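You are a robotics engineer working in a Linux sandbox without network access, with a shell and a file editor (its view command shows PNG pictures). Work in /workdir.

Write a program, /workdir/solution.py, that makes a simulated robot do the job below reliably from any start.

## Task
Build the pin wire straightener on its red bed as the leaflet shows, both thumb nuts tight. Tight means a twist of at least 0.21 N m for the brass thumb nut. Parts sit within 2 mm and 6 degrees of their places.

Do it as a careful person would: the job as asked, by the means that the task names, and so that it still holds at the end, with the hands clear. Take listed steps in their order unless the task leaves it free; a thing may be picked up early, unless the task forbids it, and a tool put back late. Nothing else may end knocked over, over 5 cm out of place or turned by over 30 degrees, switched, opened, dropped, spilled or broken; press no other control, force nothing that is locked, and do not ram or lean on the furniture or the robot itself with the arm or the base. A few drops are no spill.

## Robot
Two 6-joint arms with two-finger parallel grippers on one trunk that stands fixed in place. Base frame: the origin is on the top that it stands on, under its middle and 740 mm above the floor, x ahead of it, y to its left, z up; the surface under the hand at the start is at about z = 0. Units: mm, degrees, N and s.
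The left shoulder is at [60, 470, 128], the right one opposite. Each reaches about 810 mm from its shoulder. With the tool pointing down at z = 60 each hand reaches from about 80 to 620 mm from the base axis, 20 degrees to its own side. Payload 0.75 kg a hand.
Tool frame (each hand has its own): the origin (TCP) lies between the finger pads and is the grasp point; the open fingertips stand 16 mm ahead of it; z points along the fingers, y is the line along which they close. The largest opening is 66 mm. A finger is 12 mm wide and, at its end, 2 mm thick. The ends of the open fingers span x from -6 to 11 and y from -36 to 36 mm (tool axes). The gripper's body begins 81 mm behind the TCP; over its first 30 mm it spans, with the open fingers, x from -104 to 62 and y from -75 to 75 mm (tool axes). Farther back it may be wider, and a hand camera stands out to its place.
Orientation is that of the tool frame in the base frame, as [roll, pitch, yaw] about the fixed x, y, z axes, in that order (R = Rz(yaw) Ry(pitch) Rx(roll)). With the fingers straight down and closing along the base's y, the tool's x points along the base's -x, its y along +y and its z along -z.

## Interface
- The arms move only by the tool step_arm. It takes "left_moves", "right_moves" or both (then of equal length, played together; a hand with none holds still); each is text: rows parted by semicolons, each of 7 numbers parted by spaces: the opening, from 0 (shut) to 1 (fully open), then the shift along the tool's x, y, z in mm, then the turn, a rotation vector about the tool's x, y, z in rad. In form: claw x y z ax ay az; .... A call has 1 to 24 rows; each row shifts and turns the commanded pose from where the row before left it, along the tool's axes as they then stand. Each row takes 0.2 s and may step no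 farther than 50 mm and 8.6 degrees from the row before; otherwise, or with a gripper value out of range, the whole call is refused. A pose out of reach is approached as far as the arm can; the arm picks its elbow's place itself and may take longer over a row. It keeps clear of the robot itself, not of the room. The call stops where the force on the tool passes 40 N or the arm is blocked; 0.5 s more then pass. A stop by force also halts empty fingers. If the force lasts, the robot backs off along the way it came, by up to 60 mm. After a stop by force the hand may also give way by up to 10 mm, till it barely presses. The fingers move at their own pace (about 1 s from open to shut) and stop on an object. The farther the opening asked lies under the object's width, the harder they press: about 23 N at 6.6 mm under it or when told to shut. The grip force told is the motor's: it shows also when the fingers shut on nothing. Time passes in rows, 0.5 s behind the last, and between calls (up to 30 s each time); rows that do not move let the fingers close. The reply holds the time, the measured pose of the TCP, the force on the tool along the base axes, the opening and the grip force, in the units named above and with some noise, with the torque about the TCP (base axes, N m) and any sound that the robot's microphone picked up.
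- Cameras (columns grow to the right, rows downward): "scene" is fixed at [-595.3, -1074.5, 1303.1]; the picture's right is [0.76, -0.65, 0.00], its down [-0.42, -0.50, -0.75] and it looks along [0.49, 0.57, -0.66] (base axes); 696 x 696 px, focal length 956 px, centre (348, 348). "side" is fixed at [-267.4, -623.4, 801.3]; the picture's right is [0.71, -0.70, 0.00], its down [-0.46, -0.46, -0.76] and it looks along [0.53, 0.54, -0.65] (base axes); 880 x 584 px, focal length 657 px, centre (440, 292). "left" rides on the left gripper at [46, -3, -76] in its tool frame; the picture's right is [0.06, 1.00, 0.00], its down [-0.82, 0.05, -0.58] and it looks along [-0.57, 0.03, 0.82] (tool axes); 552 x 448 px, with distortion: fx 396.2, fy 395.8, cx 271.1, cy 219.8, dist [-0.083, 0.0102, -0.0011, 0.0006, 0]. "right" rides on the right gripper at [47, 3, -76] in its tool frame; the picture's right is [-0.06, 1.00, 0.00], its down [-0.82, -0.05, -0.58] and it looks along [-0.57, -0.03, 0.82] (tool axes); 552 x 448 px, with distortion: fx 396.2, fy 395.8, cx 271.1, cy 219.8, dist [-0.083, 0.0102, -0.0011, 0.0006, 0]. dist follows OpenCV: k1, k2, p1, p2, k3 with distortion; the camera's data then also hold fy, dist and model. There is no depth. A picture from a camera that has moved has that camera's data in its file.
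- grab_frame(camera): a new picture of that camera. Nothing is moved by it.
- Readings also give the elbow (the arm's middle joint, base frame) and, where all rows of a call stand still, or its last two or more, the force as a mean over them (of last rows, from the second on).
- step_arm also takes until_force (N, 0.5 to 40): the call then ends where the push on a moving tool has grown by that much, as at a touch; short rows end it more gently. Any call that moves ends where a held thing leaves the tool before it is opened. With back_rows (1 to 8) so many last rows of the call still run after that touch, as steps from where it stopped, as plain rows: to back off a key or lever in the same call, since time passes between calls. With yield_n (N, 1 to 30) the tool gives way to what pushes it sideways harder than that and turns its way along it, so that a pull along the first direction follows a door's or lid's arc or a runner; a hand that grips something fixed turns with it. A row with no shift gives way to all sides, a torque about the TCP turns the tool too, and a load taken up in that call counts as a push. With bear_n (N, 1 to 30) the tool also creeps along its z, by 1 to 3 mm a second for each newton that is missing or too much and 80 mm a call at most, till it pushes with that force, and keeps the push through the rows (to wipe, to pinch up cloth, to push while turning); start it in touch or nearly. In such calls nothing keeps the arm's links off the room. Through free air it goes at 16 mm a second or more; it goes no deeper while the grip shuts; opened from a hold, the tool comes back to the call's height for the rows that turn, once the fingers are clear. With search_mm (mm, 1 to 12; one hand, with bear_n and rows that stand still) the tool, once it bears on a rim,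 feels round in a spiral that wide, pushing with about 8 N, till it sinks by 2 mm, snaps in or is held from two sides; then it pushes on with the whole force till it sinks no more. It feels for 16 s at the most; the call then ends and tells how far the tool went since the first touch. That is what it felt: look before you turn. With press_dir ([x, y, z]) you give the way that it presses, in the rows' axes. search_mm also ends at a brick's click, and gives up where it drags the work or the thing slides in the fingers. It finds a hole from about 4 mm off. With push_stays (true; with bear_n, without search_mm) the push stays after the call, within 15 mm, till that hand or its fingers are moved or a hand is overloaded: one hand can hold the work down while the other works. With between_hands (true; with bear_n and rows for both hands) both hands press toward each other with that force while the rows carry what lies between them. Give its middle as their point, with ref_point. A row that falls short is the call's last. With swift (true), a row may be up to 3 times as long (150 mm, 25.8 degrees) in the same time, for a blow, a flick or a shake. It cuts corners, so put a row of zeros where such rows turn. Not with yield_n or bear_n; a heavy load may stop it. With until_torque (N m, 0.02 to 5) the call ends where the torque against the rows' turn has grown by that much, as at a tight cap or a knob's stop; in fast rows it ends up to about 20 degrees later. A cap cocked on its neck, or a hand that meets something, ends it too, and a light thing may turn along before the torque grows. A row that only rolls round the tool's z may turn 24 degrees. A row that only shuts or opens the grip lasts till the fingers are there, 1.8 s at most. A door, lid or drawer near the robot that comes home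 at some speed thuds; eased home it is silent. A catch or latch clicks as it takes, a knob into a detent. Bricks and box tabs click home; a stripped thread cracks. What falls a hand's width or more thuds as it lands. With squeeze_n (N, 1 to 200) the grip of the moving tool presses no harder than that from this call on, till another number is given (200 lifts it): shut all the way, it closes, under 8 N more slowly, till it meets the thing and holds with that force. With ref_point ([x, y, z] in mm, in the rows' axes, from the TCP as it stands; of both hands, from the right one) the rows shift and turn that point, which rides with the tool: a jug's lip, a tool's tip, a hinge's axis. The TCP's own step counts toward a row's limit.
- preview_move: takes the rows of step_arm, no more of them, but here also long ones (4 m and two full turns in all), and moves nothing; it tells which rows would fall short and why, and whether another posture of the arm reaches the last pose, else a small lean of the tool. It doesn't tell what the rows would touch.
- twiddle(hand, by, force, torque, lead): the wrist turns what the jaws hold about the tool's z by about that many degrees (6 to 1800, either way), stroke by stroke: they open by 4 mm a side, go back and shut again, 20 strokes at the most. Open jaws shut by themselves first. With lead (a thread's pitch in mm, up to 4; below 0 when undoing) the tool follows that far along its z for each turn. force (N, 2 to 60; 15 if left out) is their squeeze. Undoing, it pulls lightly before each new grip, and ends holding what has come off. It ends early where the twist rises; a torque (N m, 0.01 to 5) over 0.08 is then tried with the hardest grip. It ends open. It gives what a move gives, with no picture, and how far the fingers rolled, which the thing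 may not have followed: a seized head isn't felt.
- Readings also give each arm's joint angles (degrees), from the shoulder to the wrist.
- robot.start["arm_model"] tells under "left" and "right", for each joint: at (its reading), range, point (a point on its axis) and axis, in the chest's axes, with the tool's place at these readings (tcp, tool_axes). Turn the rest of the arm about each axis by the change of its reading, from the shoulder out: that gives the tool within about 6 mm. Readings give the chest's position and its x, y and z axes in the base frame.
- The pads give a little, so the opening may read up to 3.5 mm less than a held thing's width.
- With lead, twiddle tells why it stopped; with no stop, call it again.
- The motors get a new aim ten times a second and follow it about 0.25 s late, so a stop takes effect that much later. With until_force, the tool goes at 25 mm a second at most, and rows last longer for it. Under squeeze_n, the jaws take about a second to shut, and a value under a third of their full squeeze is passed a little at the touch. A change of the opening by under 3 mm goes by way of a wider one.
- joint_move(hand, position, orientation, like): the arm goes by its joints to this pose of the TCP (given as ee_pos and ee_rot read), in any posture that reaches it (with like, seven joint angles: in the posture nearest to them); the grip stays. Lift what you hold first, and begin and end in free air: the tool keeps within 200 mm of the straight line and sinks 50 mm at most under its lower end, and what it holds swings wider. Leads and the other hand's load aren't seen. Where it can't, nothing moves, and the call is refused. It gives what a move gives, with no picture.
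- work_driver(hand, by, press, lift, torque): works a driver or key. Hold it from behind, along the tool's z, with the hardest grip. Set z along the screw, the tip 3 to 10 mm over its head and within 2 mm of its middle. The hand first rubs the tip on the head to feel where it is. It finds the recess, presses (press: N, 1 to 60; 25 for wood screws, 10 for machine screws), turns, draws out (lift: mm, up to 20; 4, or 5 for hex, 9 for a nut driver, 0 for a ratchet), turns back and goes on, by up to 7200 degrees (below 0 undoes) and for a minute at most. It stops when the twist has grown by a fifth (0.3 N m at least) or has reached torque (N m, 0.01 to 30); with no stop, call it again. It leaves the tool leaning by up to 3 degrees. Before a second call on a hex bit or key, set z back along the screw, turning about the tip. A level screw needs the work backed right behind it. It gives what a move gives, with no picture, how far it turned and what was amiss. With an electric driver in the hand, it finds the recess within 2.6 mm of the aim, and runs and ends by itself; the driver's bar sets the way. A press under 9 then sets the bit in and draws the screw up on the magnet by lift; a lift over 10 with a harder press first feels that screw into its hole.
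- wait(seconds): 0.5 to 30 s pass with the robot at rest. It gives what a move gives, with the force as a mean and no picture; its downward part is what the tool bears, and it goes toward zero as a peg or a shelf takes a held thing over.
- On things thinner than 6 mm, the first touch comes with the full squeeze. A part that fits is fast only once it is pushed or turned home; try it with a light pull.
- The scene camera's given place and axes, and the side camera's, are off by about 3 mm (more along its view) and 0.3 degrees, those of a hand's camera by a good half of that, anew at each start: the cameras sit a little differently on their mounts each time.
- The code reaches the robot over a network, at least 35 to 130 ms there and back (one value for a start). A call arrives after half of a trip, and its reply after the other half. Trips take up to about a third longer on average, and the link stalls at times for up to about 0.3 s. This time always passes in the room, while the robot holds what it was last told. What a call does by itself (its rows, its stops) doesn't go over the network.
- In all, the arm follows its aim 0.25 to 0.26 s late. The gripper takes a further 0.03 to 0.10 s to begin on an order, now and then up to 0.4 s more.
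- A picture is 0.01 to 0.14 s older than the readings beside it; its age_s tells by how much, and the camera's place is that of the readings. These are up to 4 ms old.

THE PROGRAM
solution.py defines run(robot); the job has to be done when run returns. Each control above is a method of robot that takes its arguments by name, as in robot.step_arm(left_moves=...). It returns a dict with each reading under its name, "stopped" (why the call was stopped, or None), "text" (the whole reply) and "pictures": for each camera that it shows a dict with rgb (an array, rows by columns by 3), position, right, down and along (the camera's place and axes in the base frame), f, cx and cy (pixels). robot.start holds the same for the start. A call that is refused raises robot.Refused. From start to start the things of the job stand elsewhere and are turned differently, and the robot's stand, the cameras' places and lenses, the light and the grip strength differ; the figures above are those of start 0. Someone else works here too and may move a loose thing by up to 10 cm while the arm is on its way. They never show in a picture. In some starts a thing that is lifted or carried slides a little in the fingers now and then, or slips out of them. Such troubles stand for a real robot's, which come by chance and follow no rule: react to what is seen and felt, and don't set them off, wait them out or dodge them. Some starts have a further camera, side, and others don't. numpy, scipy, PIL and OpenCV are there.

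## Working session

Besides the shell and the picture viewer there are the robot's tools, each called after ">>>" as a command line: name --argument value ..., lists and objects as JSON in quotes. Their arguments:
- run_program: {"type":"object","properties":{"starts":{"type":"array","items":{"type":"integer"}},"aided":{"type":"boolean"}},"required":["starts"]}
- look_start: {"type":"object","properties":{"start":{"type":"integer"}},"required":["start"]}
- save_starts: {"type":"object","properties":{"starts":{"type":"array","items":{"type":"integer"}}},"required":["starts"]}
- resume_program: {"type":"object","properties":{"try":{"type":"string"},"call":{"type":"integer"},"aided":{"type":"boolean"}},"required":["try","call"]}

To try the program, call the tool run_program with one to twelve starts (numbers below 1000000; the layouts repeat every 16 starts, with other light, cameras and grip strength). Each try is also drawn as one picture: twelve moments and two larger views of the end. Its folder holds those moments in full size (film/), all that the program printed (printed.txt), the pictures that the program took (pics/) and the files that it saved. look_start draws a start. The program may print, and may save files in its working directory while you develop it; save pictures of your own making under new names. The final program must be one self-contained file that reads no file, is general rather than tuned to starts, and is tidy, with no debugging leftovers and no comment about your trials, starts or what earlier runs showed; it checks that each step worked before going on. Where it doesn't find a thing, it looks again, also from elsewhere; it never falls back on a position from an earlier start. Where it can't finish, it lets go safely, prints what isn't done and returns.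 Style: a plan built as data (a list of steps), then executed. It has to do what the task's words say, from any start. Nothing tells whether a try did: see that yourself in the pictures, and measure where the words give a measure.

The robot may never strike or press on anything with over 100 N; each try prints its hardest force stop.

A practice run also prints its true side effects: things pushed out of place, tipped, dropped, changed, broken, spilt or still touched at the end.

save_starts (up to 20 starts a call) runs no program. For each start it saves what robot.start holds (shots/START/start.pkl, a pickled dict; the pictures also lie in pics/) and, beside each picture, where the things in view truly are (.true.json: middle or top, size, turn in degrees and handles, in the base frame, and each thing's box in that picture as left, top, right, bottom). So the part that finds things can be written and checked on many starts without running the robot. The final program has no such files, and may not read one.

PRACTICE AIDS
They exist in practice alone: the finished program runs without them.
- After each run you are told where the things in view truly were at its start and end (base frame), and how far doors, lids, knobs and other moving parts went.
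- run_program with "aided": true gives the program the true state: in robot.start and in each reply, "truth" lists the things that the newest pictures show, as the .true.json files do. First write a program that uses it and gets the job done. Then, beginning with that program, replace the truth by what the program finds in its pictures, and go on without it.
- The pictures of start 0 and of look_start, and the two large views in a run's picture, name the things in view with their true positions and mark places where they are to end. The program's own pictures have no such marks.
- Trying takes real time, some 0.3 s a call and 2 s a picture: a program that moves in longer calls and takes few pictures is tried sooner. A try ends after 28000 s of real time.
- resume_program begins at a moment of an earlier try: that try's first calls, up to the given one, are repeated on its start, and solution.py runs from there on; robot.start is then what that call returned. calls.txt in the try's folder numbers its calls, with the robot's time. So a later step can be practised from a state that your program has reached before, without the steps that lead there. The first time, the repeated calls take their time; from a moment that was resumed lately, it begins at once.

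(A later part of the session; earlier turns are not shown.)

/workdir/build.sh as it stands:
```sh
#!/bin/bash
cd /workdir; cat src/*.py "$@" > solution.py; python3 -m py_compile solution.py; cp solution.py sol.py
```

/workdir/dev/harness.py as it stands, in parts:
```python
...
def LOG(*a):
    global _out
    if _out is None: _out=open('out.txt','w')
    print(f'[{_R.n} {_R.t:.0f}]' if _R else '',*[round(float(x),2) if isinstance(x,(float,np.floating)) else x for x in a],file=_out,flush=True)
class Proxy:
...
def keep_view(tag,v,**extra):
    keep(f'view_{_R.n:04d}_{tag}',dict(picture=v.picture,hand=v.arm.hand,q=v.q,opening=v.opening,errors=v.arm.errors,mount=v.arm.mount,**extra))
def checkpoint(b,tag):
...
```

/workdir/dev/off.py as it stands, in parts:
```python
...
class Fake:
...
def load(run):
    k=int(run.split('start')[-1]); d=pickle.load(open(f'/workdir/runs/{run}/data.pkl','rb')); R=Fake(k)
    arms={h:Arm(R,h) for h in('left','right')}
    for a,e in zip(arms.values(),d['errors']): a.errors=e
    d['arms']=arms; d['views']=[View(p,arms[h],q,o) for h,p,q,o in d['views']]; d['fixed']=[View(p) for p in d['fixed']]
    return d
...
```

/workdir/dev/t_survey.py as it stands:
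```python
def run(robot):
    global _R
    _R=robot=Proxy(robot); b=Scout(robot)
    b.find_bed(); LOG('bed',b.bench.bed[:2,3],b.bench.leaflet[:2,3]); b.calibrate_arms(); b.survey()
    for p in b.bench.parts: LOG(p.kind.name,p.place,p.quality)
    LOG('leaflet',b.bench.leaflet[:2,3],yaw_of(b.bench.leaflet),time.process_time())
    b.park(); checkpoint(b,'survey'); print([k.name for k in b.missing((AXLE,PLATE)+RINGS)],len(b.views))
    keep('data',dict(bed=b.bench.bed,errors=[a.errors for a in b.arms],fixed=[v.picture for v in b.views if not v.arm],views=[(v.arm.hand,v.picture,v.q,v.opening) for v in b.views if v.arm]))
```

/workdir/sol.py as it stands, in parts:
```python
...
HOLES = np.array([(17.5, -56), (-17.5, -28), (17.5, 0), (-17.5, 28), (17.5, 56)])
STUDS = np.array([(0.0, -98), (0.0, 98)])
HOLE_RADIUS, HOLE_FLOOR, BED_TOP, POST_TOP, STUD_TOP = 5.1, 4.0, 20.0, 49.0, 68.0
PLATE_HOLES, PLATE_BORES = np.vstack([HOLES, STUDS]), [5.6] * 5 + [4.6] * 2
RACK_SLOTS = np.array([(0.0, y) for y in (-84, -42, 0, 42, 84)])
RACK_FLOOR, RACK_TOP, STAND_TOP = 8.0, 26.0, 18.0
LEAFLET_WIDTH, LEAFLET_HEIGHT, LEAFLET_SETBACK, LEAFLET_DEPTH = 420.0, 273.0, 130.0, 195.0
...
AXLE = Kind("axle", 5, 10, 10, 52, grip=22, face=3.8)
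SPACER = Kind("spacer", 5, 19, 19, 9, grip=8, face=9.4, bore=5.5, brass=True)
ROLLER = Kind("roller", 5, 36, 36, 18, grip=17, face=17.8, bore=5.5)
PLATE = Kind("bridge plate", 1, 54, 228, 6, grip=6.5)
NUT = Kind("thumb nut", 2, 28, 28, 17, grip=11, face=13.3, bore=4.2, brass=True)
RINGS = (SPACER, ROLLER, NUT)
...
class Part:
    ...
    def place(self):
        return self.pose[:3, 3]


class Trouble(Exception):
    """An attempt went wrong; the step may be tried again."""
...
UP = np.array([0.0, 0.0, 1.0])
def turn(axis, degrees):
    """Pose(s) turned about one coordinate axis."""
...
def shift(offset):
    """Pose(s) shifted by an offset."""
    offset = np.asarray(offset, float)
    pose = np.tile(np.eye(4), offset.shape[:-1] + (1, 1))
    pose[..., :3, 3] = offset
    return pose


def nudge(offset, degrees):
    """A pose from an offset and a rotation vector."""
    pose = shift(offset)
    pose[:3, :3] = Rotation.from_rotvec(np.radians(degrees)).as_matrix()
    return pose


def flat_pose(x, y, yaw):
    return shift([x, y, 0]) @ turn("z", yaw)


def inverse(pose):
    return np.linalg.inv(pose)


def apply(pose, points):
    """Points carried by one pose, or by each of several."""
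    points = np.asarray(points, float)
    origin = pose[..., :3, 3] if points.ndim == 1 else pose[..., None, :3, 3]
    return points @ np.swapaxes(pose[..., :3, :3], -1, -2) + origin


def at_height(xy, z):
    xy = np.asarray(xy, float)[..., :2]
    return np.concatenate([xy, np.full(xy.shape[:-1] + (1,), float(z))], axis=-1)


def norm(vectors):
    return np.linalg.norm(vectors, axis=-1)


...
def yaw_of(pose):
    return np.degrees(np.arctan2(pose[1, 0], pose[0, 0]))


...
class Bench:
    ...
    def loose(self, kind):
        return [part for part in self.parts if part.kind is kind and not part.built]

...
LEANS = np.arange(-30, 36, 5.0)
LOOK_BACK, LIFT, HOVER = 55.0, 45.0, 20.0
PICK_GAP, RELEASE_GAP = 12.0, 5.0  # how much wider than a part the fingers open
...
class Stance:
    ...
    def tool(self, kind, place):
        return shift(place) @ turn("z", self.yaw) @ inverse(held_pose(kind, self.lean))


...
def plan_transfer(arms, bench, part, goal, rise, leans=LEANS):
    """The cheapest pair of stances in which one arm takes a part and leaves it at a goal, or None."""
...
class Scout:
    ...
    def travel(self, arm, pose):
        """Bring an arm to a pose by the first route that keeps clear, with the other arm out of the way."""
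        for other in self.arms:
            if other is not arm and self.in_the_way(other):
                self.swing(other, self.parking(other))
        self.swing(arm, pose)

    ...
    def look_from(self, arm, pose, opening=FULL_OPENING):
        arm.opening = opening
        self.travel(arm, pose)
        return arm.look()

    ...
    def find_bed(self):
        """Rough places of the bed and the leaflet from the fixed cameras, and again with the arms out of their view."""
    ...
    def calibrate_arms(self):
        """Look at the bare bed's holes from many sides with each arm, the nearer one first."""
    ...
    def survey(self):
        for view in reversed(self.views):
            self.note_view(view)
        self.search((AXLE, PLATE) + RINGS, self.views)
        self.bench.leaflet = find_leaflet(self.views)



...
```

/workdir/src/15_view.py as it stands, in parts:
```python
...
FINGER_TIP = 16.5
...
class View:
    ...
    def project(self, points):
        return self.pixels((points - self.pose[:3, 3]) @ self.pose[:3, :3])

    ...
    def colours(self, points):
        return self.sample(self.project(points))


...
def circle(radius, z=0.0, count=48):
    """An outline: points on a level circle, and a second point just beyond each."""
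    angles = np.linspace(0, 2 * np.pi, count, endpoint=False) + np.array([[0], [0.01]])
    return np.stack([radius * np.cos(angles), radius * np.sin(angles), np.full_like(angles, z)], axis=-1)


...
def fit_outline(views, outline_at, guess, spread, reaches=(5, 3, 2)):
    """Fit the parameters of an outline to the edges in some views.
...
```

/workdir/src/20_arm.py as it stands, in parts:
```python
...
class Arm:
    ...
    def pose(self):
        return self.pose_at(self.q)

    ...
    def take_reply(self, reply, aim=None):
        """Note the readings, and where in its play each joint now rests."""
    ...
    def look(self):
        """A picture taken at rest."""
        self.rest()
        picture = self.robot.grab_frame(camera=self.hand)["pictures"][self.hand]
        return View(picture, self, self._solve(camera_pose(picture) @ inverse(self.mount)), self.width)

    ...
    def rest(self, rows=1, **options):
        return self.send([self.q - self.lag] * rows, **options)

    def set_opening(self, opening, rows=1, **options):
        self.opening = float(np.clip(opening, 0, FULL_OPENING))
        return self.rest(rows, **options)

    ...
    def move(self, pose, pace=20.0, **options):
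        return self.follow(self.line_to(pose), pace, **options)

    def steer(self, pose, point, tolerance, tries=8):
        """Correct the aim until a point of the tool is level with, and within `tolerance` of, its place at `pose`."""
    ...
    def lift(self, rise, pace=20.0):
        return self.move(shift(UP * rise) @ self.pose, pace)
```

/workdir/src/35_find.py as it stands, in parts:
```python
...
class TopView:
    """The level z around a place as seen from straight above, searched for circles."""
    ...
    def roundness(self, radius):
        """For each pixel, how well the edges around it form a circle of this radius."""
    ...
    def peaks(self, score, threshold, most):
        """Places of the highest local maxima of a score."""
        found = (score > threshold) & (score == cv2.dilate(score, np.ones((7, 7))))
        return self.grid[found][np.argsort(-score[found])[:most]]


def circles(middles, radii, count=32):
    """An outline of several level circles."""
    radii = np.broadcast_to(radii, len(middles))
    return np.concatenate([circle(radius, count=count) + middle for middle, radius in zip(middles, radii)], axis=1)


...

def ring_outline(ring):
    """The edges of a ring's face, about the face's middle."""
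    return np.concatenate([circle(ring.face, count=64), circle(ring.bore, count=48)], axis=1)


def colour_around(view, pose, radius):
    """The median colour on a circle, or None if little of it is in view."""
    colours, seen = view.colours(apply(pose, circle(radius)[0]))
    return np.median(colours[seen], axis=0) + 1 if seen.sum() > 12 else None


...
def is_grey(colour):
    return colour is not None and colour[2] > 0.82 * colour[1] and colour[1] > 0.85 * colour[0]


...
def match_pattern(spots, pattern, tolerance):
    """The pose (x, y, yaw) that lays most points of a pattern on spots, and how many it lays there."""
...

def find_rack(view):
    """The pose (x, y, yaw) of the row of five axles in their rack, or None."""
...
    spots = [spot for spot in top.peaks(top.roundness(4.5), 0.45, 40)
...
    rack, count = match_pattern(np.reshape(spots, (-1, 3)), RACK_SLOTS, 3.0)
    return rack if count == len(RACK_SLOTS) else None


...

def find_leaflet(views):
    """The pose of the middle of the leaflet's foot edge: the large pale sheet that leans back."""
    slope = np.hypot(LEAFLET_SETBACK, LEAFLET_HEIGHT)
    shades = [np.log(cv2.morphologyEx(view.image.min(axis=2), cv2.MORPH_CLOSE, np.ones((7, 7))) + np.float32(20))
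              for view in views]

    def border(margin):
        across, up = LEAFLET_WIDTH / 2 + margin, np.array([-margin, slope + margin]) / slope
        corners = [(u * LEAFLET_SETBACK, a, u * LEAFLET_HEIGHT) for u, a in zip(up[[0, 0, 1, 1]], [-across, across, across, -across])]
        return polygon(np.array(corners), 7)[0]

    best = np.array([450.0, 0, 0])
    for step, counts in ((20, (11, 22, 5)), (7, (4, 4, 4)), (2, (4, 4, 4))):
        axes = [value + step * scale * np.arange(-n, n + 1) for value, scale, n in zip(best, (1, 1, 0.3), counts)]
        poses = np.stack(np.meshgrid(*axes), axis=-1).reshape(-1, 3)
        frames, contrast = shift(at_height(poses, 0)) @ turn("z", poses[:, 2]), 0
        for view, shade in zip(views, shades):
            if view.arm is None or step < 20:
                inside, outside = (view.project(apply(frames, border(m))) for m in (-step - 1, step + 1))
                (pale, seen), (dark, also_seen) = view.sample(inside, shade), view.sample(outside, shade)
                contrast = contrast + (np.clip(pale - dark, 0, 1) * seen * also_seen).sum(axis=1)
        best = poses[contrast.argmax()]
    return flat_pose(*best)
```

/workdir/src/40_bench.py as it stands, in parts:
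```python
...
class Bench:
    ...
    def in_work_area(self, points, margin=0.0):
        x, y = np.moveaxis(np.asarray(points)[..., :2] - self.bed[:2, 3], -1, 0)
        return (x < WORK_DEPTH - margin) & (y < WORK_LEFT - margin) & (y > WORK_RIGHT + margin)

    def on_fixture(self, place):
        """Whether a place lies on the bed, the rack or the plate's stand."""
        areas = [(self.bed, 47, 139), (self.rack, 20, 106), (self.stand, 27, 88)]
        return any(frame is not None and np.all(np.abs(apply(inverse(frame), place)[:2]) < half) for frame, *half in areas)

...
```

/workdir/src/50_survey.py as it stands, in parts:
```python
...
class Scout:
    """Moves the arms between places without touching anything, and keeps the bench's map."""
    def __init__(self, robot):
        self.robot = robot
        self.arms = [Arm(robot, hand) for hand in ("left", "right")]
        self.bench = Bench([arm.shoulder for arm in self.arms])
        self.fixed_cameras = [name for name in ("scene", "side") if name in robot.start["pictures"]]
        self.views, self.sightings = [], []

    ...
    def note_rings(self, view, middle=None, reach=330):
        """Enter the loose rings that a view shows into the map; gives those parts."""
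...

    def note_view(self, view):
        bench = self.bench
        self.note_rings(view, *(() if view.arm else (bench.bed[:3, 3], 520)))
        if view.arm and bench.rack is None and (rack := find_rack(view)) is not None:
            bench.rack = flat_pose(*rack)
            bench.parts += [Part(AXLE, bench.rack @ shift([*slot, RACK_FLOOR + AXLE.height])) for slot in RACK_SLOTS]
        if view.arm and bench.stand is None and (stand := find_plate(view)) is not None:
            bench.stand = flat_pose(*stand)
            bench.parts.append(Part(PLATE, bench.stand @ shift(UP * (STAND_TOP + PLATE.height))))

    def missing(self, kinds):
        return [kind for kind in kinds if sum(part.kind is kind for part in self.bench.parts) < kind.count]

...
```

>>> run_program --starts '[0,13,14,6]'

```text
start 0: the program ran to its end; ended at 290 s after 156 calls; force stops 0; side effects: none; picture: runs/006_start0/film.png
truly, at the start (base frame, mm): roller axle middle [330.0, 374.0, 34.0], turned -90.0 degrees; brass spacer middle [195.0, 316.0, 5.0], turned -106.0 degrees; grooved roller middle [185.0, -158.0, 9.0], turned -65.0 degrees; roller axle middle [330.0, 332.0, 34.0], turned -90.0 degrees; brass spacer middle [183.0, 76.0, 5.0], turned -138.0 degrees; grooved roller middle [421.0, -298.0, 9.0], turned 11.0 degrees; roller axle middle [330.0, 290.0, 34.0], turned -90.0 degrees; brass spacer middle [80.0, 233.0, 5.0], turned -74.0 degrees; grooved roller middle [98.0, -321.0, 9.0], turned 170.0 degrees; roller axle middle [330.0, 248.0, 34.0], turned -90.0 degrees; brass spacer middle [271.0, 338.0, 5.0], turned 104.0 degrees; grooved roller middle [218.0, -348.0, 9.0], turned -75.0 degrees; roller axle middle [330.0, 206.0, 34.0], turned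 -90.0 degrees; brass spacer middle [345.0, 60.0, 5.0], turned -140.0 degrees; grooved roller middle [110.0, -16.0, 9.0], turned 1.0 degrees; black bridge plate middle [350.0, -280.0, 21.0], turned -90.0 degrees
truly, at the end (base frame, mm): roller axle middle [330.0, 374.0, 34.0], turned -90.0 degrees; brass spacer middle [195.0, 316.0, 5.0], turned -106.0 degrees; grooved roller middle [185.0, -158.0, 9.0], turned -65.0 degrees; roller axle middle [330.0, 332.0, 34.0], turned -90.0 degrees; brass spacer middle [183.0, 76.0, 5.0], turned -138.0 degrees; grooved roller middle [421.0, -298.0, 9.0], turned 11.0 degrees; roller axle middle [330.0, 290.0, 34.0], turned -90.0 degrees; brass spacer middle [80.0, 233.0, 5.0], turned -74.0 degrees; grooved roller middle [98.0, -321.0, 9.0], turned 170.0 degrees; roller axle middle [330.0, 248.0, 34.0], turned -90.0 degrees; brass spacer middle [271.0, 338.0, 5.0], turned 104.0 degrees; grooved roller middle [218.0, -348.0, 9.0], turned -75.0 degrees; roller axle middle [330.0, 206.0, 34.0], turned -90.0 degrees; brass spacer middle [345.0, 60.0, 5.0], turned -140.0 degrees; grooved roller middle [110.0, -16.0, 9.0], turned 1.0 degrees; black bridge plate middle [350.0, -280.0, 21.0], turned -90.0 degrees
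[] 49

start 13: the program ran to its end; ended at 366 s after 182 calls; force stops 0; side effects: none; picture: runs/006_start13/film.png
truly, at the start (base frame, mm): roller axle middle [380.0, 574.0, 34.0], turned -90.0 degrees; brass spacer middle [553.0, 441.0, 5.0], turned -59.0 degrees; grooved roller middle [208.0, -190.0, 9.0], turned 19.0 degrees; roller axle middle [380.0, 532.0, 34.0], turned -90.0 degrees; brass spacer middle [280.0, 434.0, 5.0], turned 30.0 degrees; grooved roller middle [326.0, -39.0, 9.0], turned 105.0 degrees; roller axle middle [380.0, 490.0, 34.0], turned -90.0 degrees; brass spacer middle [267.0, 312.0, 5.0], turned -112.0 degrees; grooved roller middle [297.0, -134.0, 9.0], turned -37.0 degrees; roller axle middle [380.0, 448.0, 34.0], turned -90.0 degrees; brass spacer middle [252.0, 494.0, 5.0], turned -41.0 degrees; grooved roller middle [250.0, 109.0, 9.0], turned -22.0 degrees; roller axle middle [380.0, 406.0, 34.0], turned -90.0 degrees; brass spacer middle [445.0, 387.0, 5.0], turned 32.0 degrees; grooved roller middle [45.0, 158.0, 9.0], turned 158.0 degrees; black bridge plate middle [400.0, -80.0, 21.0], turned -90.0 degrees
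truly, at the end (base frame, mm): roller axle middle [380.0, 574.0, 34.0], turned -90.0 degrees; brass spacer middle [553.0, 441.0, 5.0], turned -59.0 degrees; grooved roller middle [208.0, -190.0, 9.0], turned 19.0 degrees; roller axle middle [380.0, 532.0, 34.0], turned -90.0 degrees; brass spacer middle [280.0, 434.0, 5.0], turned 30.0 degrees; grooved roller middle [326.0, -39.0, 9.0], turned 105.0 degrees; roller axle middle [380.0, 490.0, 34.0], turned -90.0 degrees; brass spacer middle [267.0, 312.0, 5.0], turned -112.0 degrees; grooved roller middle [297.0, -134.0, 9.0], turned -37.0 degrees; roller axle middle [380.0, 448.0, 34.0], turned -90.0 degrees; brass spacer middle [252.0, 494.0, 5.0], turned -41.0 degrees; grooved roller middle [250.0, 109.0, 9.0], turned -22.0 degrees; roller axle middle [380.0, 406.0, 34.0], turned -90.0 degrees; brass spacer middle [445.0, 387.0, 5.0], turned 32.0 degrees; grooved roller middle [45.0, 158.0, 9.0], turned 158.0 degrees; black bridge plate middle [400.0, -80.0, 21.0], turned -90.0 degrees
['axle'] 54

start 14: the program ran to its end; ended at 332 s after 173 calls; force stops 0; side effects: none; picture: runs/006_start14/film.png
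truly, at the start (base frame, mm): roller axle middle [380.0, 324.0, 34.0], turned -90.0 degrees; brass spacer middle [355.0, 374.0, 5.0], turned 6.0 degrees; grooved roller middle [226.0, -455.0, 9.0], turned -149.0 degrees; roller axle middle [380.0, 282.0, 34.0], turned -90.0 degrees; brass spacer middle [421.0, -185.0, 5.0], turned -118.0 degrees; grooved roller middle [176.0, -282.0, 9.0], turned 17.0 degrees; roller axle middle [380.0, 240.0, 34.0], turned -90.0 degrees; brass spacer middle [156.0, 47.0, 5.0], turned -98.0 degrees; grooved roller middle [217.0, -97.0, 9.0], turned 71.0 degrees; roller axle middle [380.0, 198.0, 34.0], turned -90.0 degrees; brass spacer middle [222.0, 359.0, 5.0], turned -138.0 degrees; grooved roller middle [563.0, -364.0, 9.0], turned 59.0 degrees; roller axle middle [380.0, 156.0, 34.0], turned -90.0 degrees; brass spacer middle [575.0, 232.0, 5.0], turned 5.0 degrees; grooved roller middle [112.0, -79.0, 9.0], turned 68.0 degrees; black bridge plate middle [400.0, -330.0, 21.0], turned -90.0 degrees
truly, at the end (base frame, mm): roller axle middle [380.0, 324.0, 34.0], turned -90.0 degrees; brass spacer middle [355.0, 374.0, 5.0], turned 6.0 degrees; grooved roller middle [226.0, -455.0, 9.0], turned -149.0 degrees; roller axle middle [380.0, 282.0, 34.0], turned -90.0 degrees; brass spacer middle [421.0, -185.0, 5.0], turned -118.0 degrees; grooved roller middle [176.0, -282.0, 9.0], turned 17.0 degrees; roller axle middle [380.0, 240.0, 34.0], turned -90.0 degrees; brass spacer middle [156.0, 47.0, 5.0], turned -98.0 degrees; grooved roller middle [217.0, -97.0, 9.0], turned 71.0 degrees; roller axle middle [380.0, 198.0, 34.0], turned -90.0 degrees; brass spacer middle [222.0, 359.0, 5.0], turned -138.0 degrees; grooved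 roller middle [563.0, -364.0, 9.0], turned 59.0 degrees; roller axle middle [380.0, 156.0, 34.0], turned -90.0 degrees; brass spacer middle [575.0, 232.0, 5.0], turned 5.0 degrees; grooved roller middle [112.0, -79.0, 9.0], turned 68.0 degrees; black bridge plate middle [400.0, -330.0, 21.0], turned -90.0 degrees
['axle'] 54

start 6: the program ran to its end; ended at 211 s after 123 calls; force stops 0; side effects: none; picture: runs/006_start6/film.png
truly, at the start (base frame, mm): roller axle middle [330.0, 324.0, 34.0], turned -90.0 degrees; brass spacer middle [361.0, 302.0, 5.0], turned -179.0 degrees; grooved roller middle [158.0, -83.0, 9.0], turned 54.0 degrees; roller axle middle [330.0, 282.0, 34.0], turned -90.0 degrees; brass spacer middle [195.0, 104.0, 5.0], turned 128.0 degrees; grooved roller middle [150.0, -159.0, 9.0], turned 35.0 degrees; roller axle middle [330.0, 240.0, 34.0], turned -90.0 degrees; brass spacer middle [205.0, 289.0, 5.0], turned 120.0 degrees; grooved roller middle [57.0, -267.0, 9.0], turned -173.0 degrees; roller axle middle [330.0, 198.0, 34.0], turned -90.0 degrees; brass spacer middle [58.0, 96.0, 5.0], turned -151.0 degrees; grooved roller middle [496.0, -258.0, 9.0], turned -175.0 degrees; roller axle middle [330.0, 156.0, 34.0], turned -90.0 degrees; brass spacer middle [376.0, 128.0, 5.0], turned -60.0 degrees; grooved roller middle [180.0, -268.0, 9.0], turned -152.0 degrees; black bridge plate middle [350.0, -330.0, 21.0], turned -90.0 degrees
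truly, at the end (base frame, mm): roller axle middle [330.0, 324.0, 34.0], turned -90.0 degrees; brass spacer middle [361.0, 302.0, 5.0], turned -179.0 degrees; grooved roller middle [158.0, -83.0, 9.0], turned 54.0 degrees; roller axle middle [330.0, 282.0, 34.0], turned -90.0 degrees; brass spacer middle [195.0, 104.0, 5.0], turned 128.0 degrees; grooved roller middle [150.0, -159.0, 9.0], turned 35.0 degrees; roller axle middle [330.0, 240.0, 34.0], turned -90.0 degrees; brass spacer middle [205.0, 289.0, 5.0], turned 120.0 degrees; grooved roller middle [57.0, -267.0, 9.0], turned -173.0 degrees; roller axle middle [330.0, 198.0, 34.0], turned -90.0 degrees; brass spacer middle [58.0, 96.0, 5.0], turned -151.0 degrees; grooved roller middle [496.0, -258.0, 9.0], turned -175.0 degrees; roller axle middle [330.0, 156.0, 34.0], turned -90.0 degrees; brass spacer middle [376.0, 128.0, 5.0], turned -60.0 degrees; grooved roller middle [180.0, -268.0, 9.0], turned -152.0 degrees; black bridge plate middle [350.0, -330.0, 21.0], turned -90.0 degrees
[] 39
```

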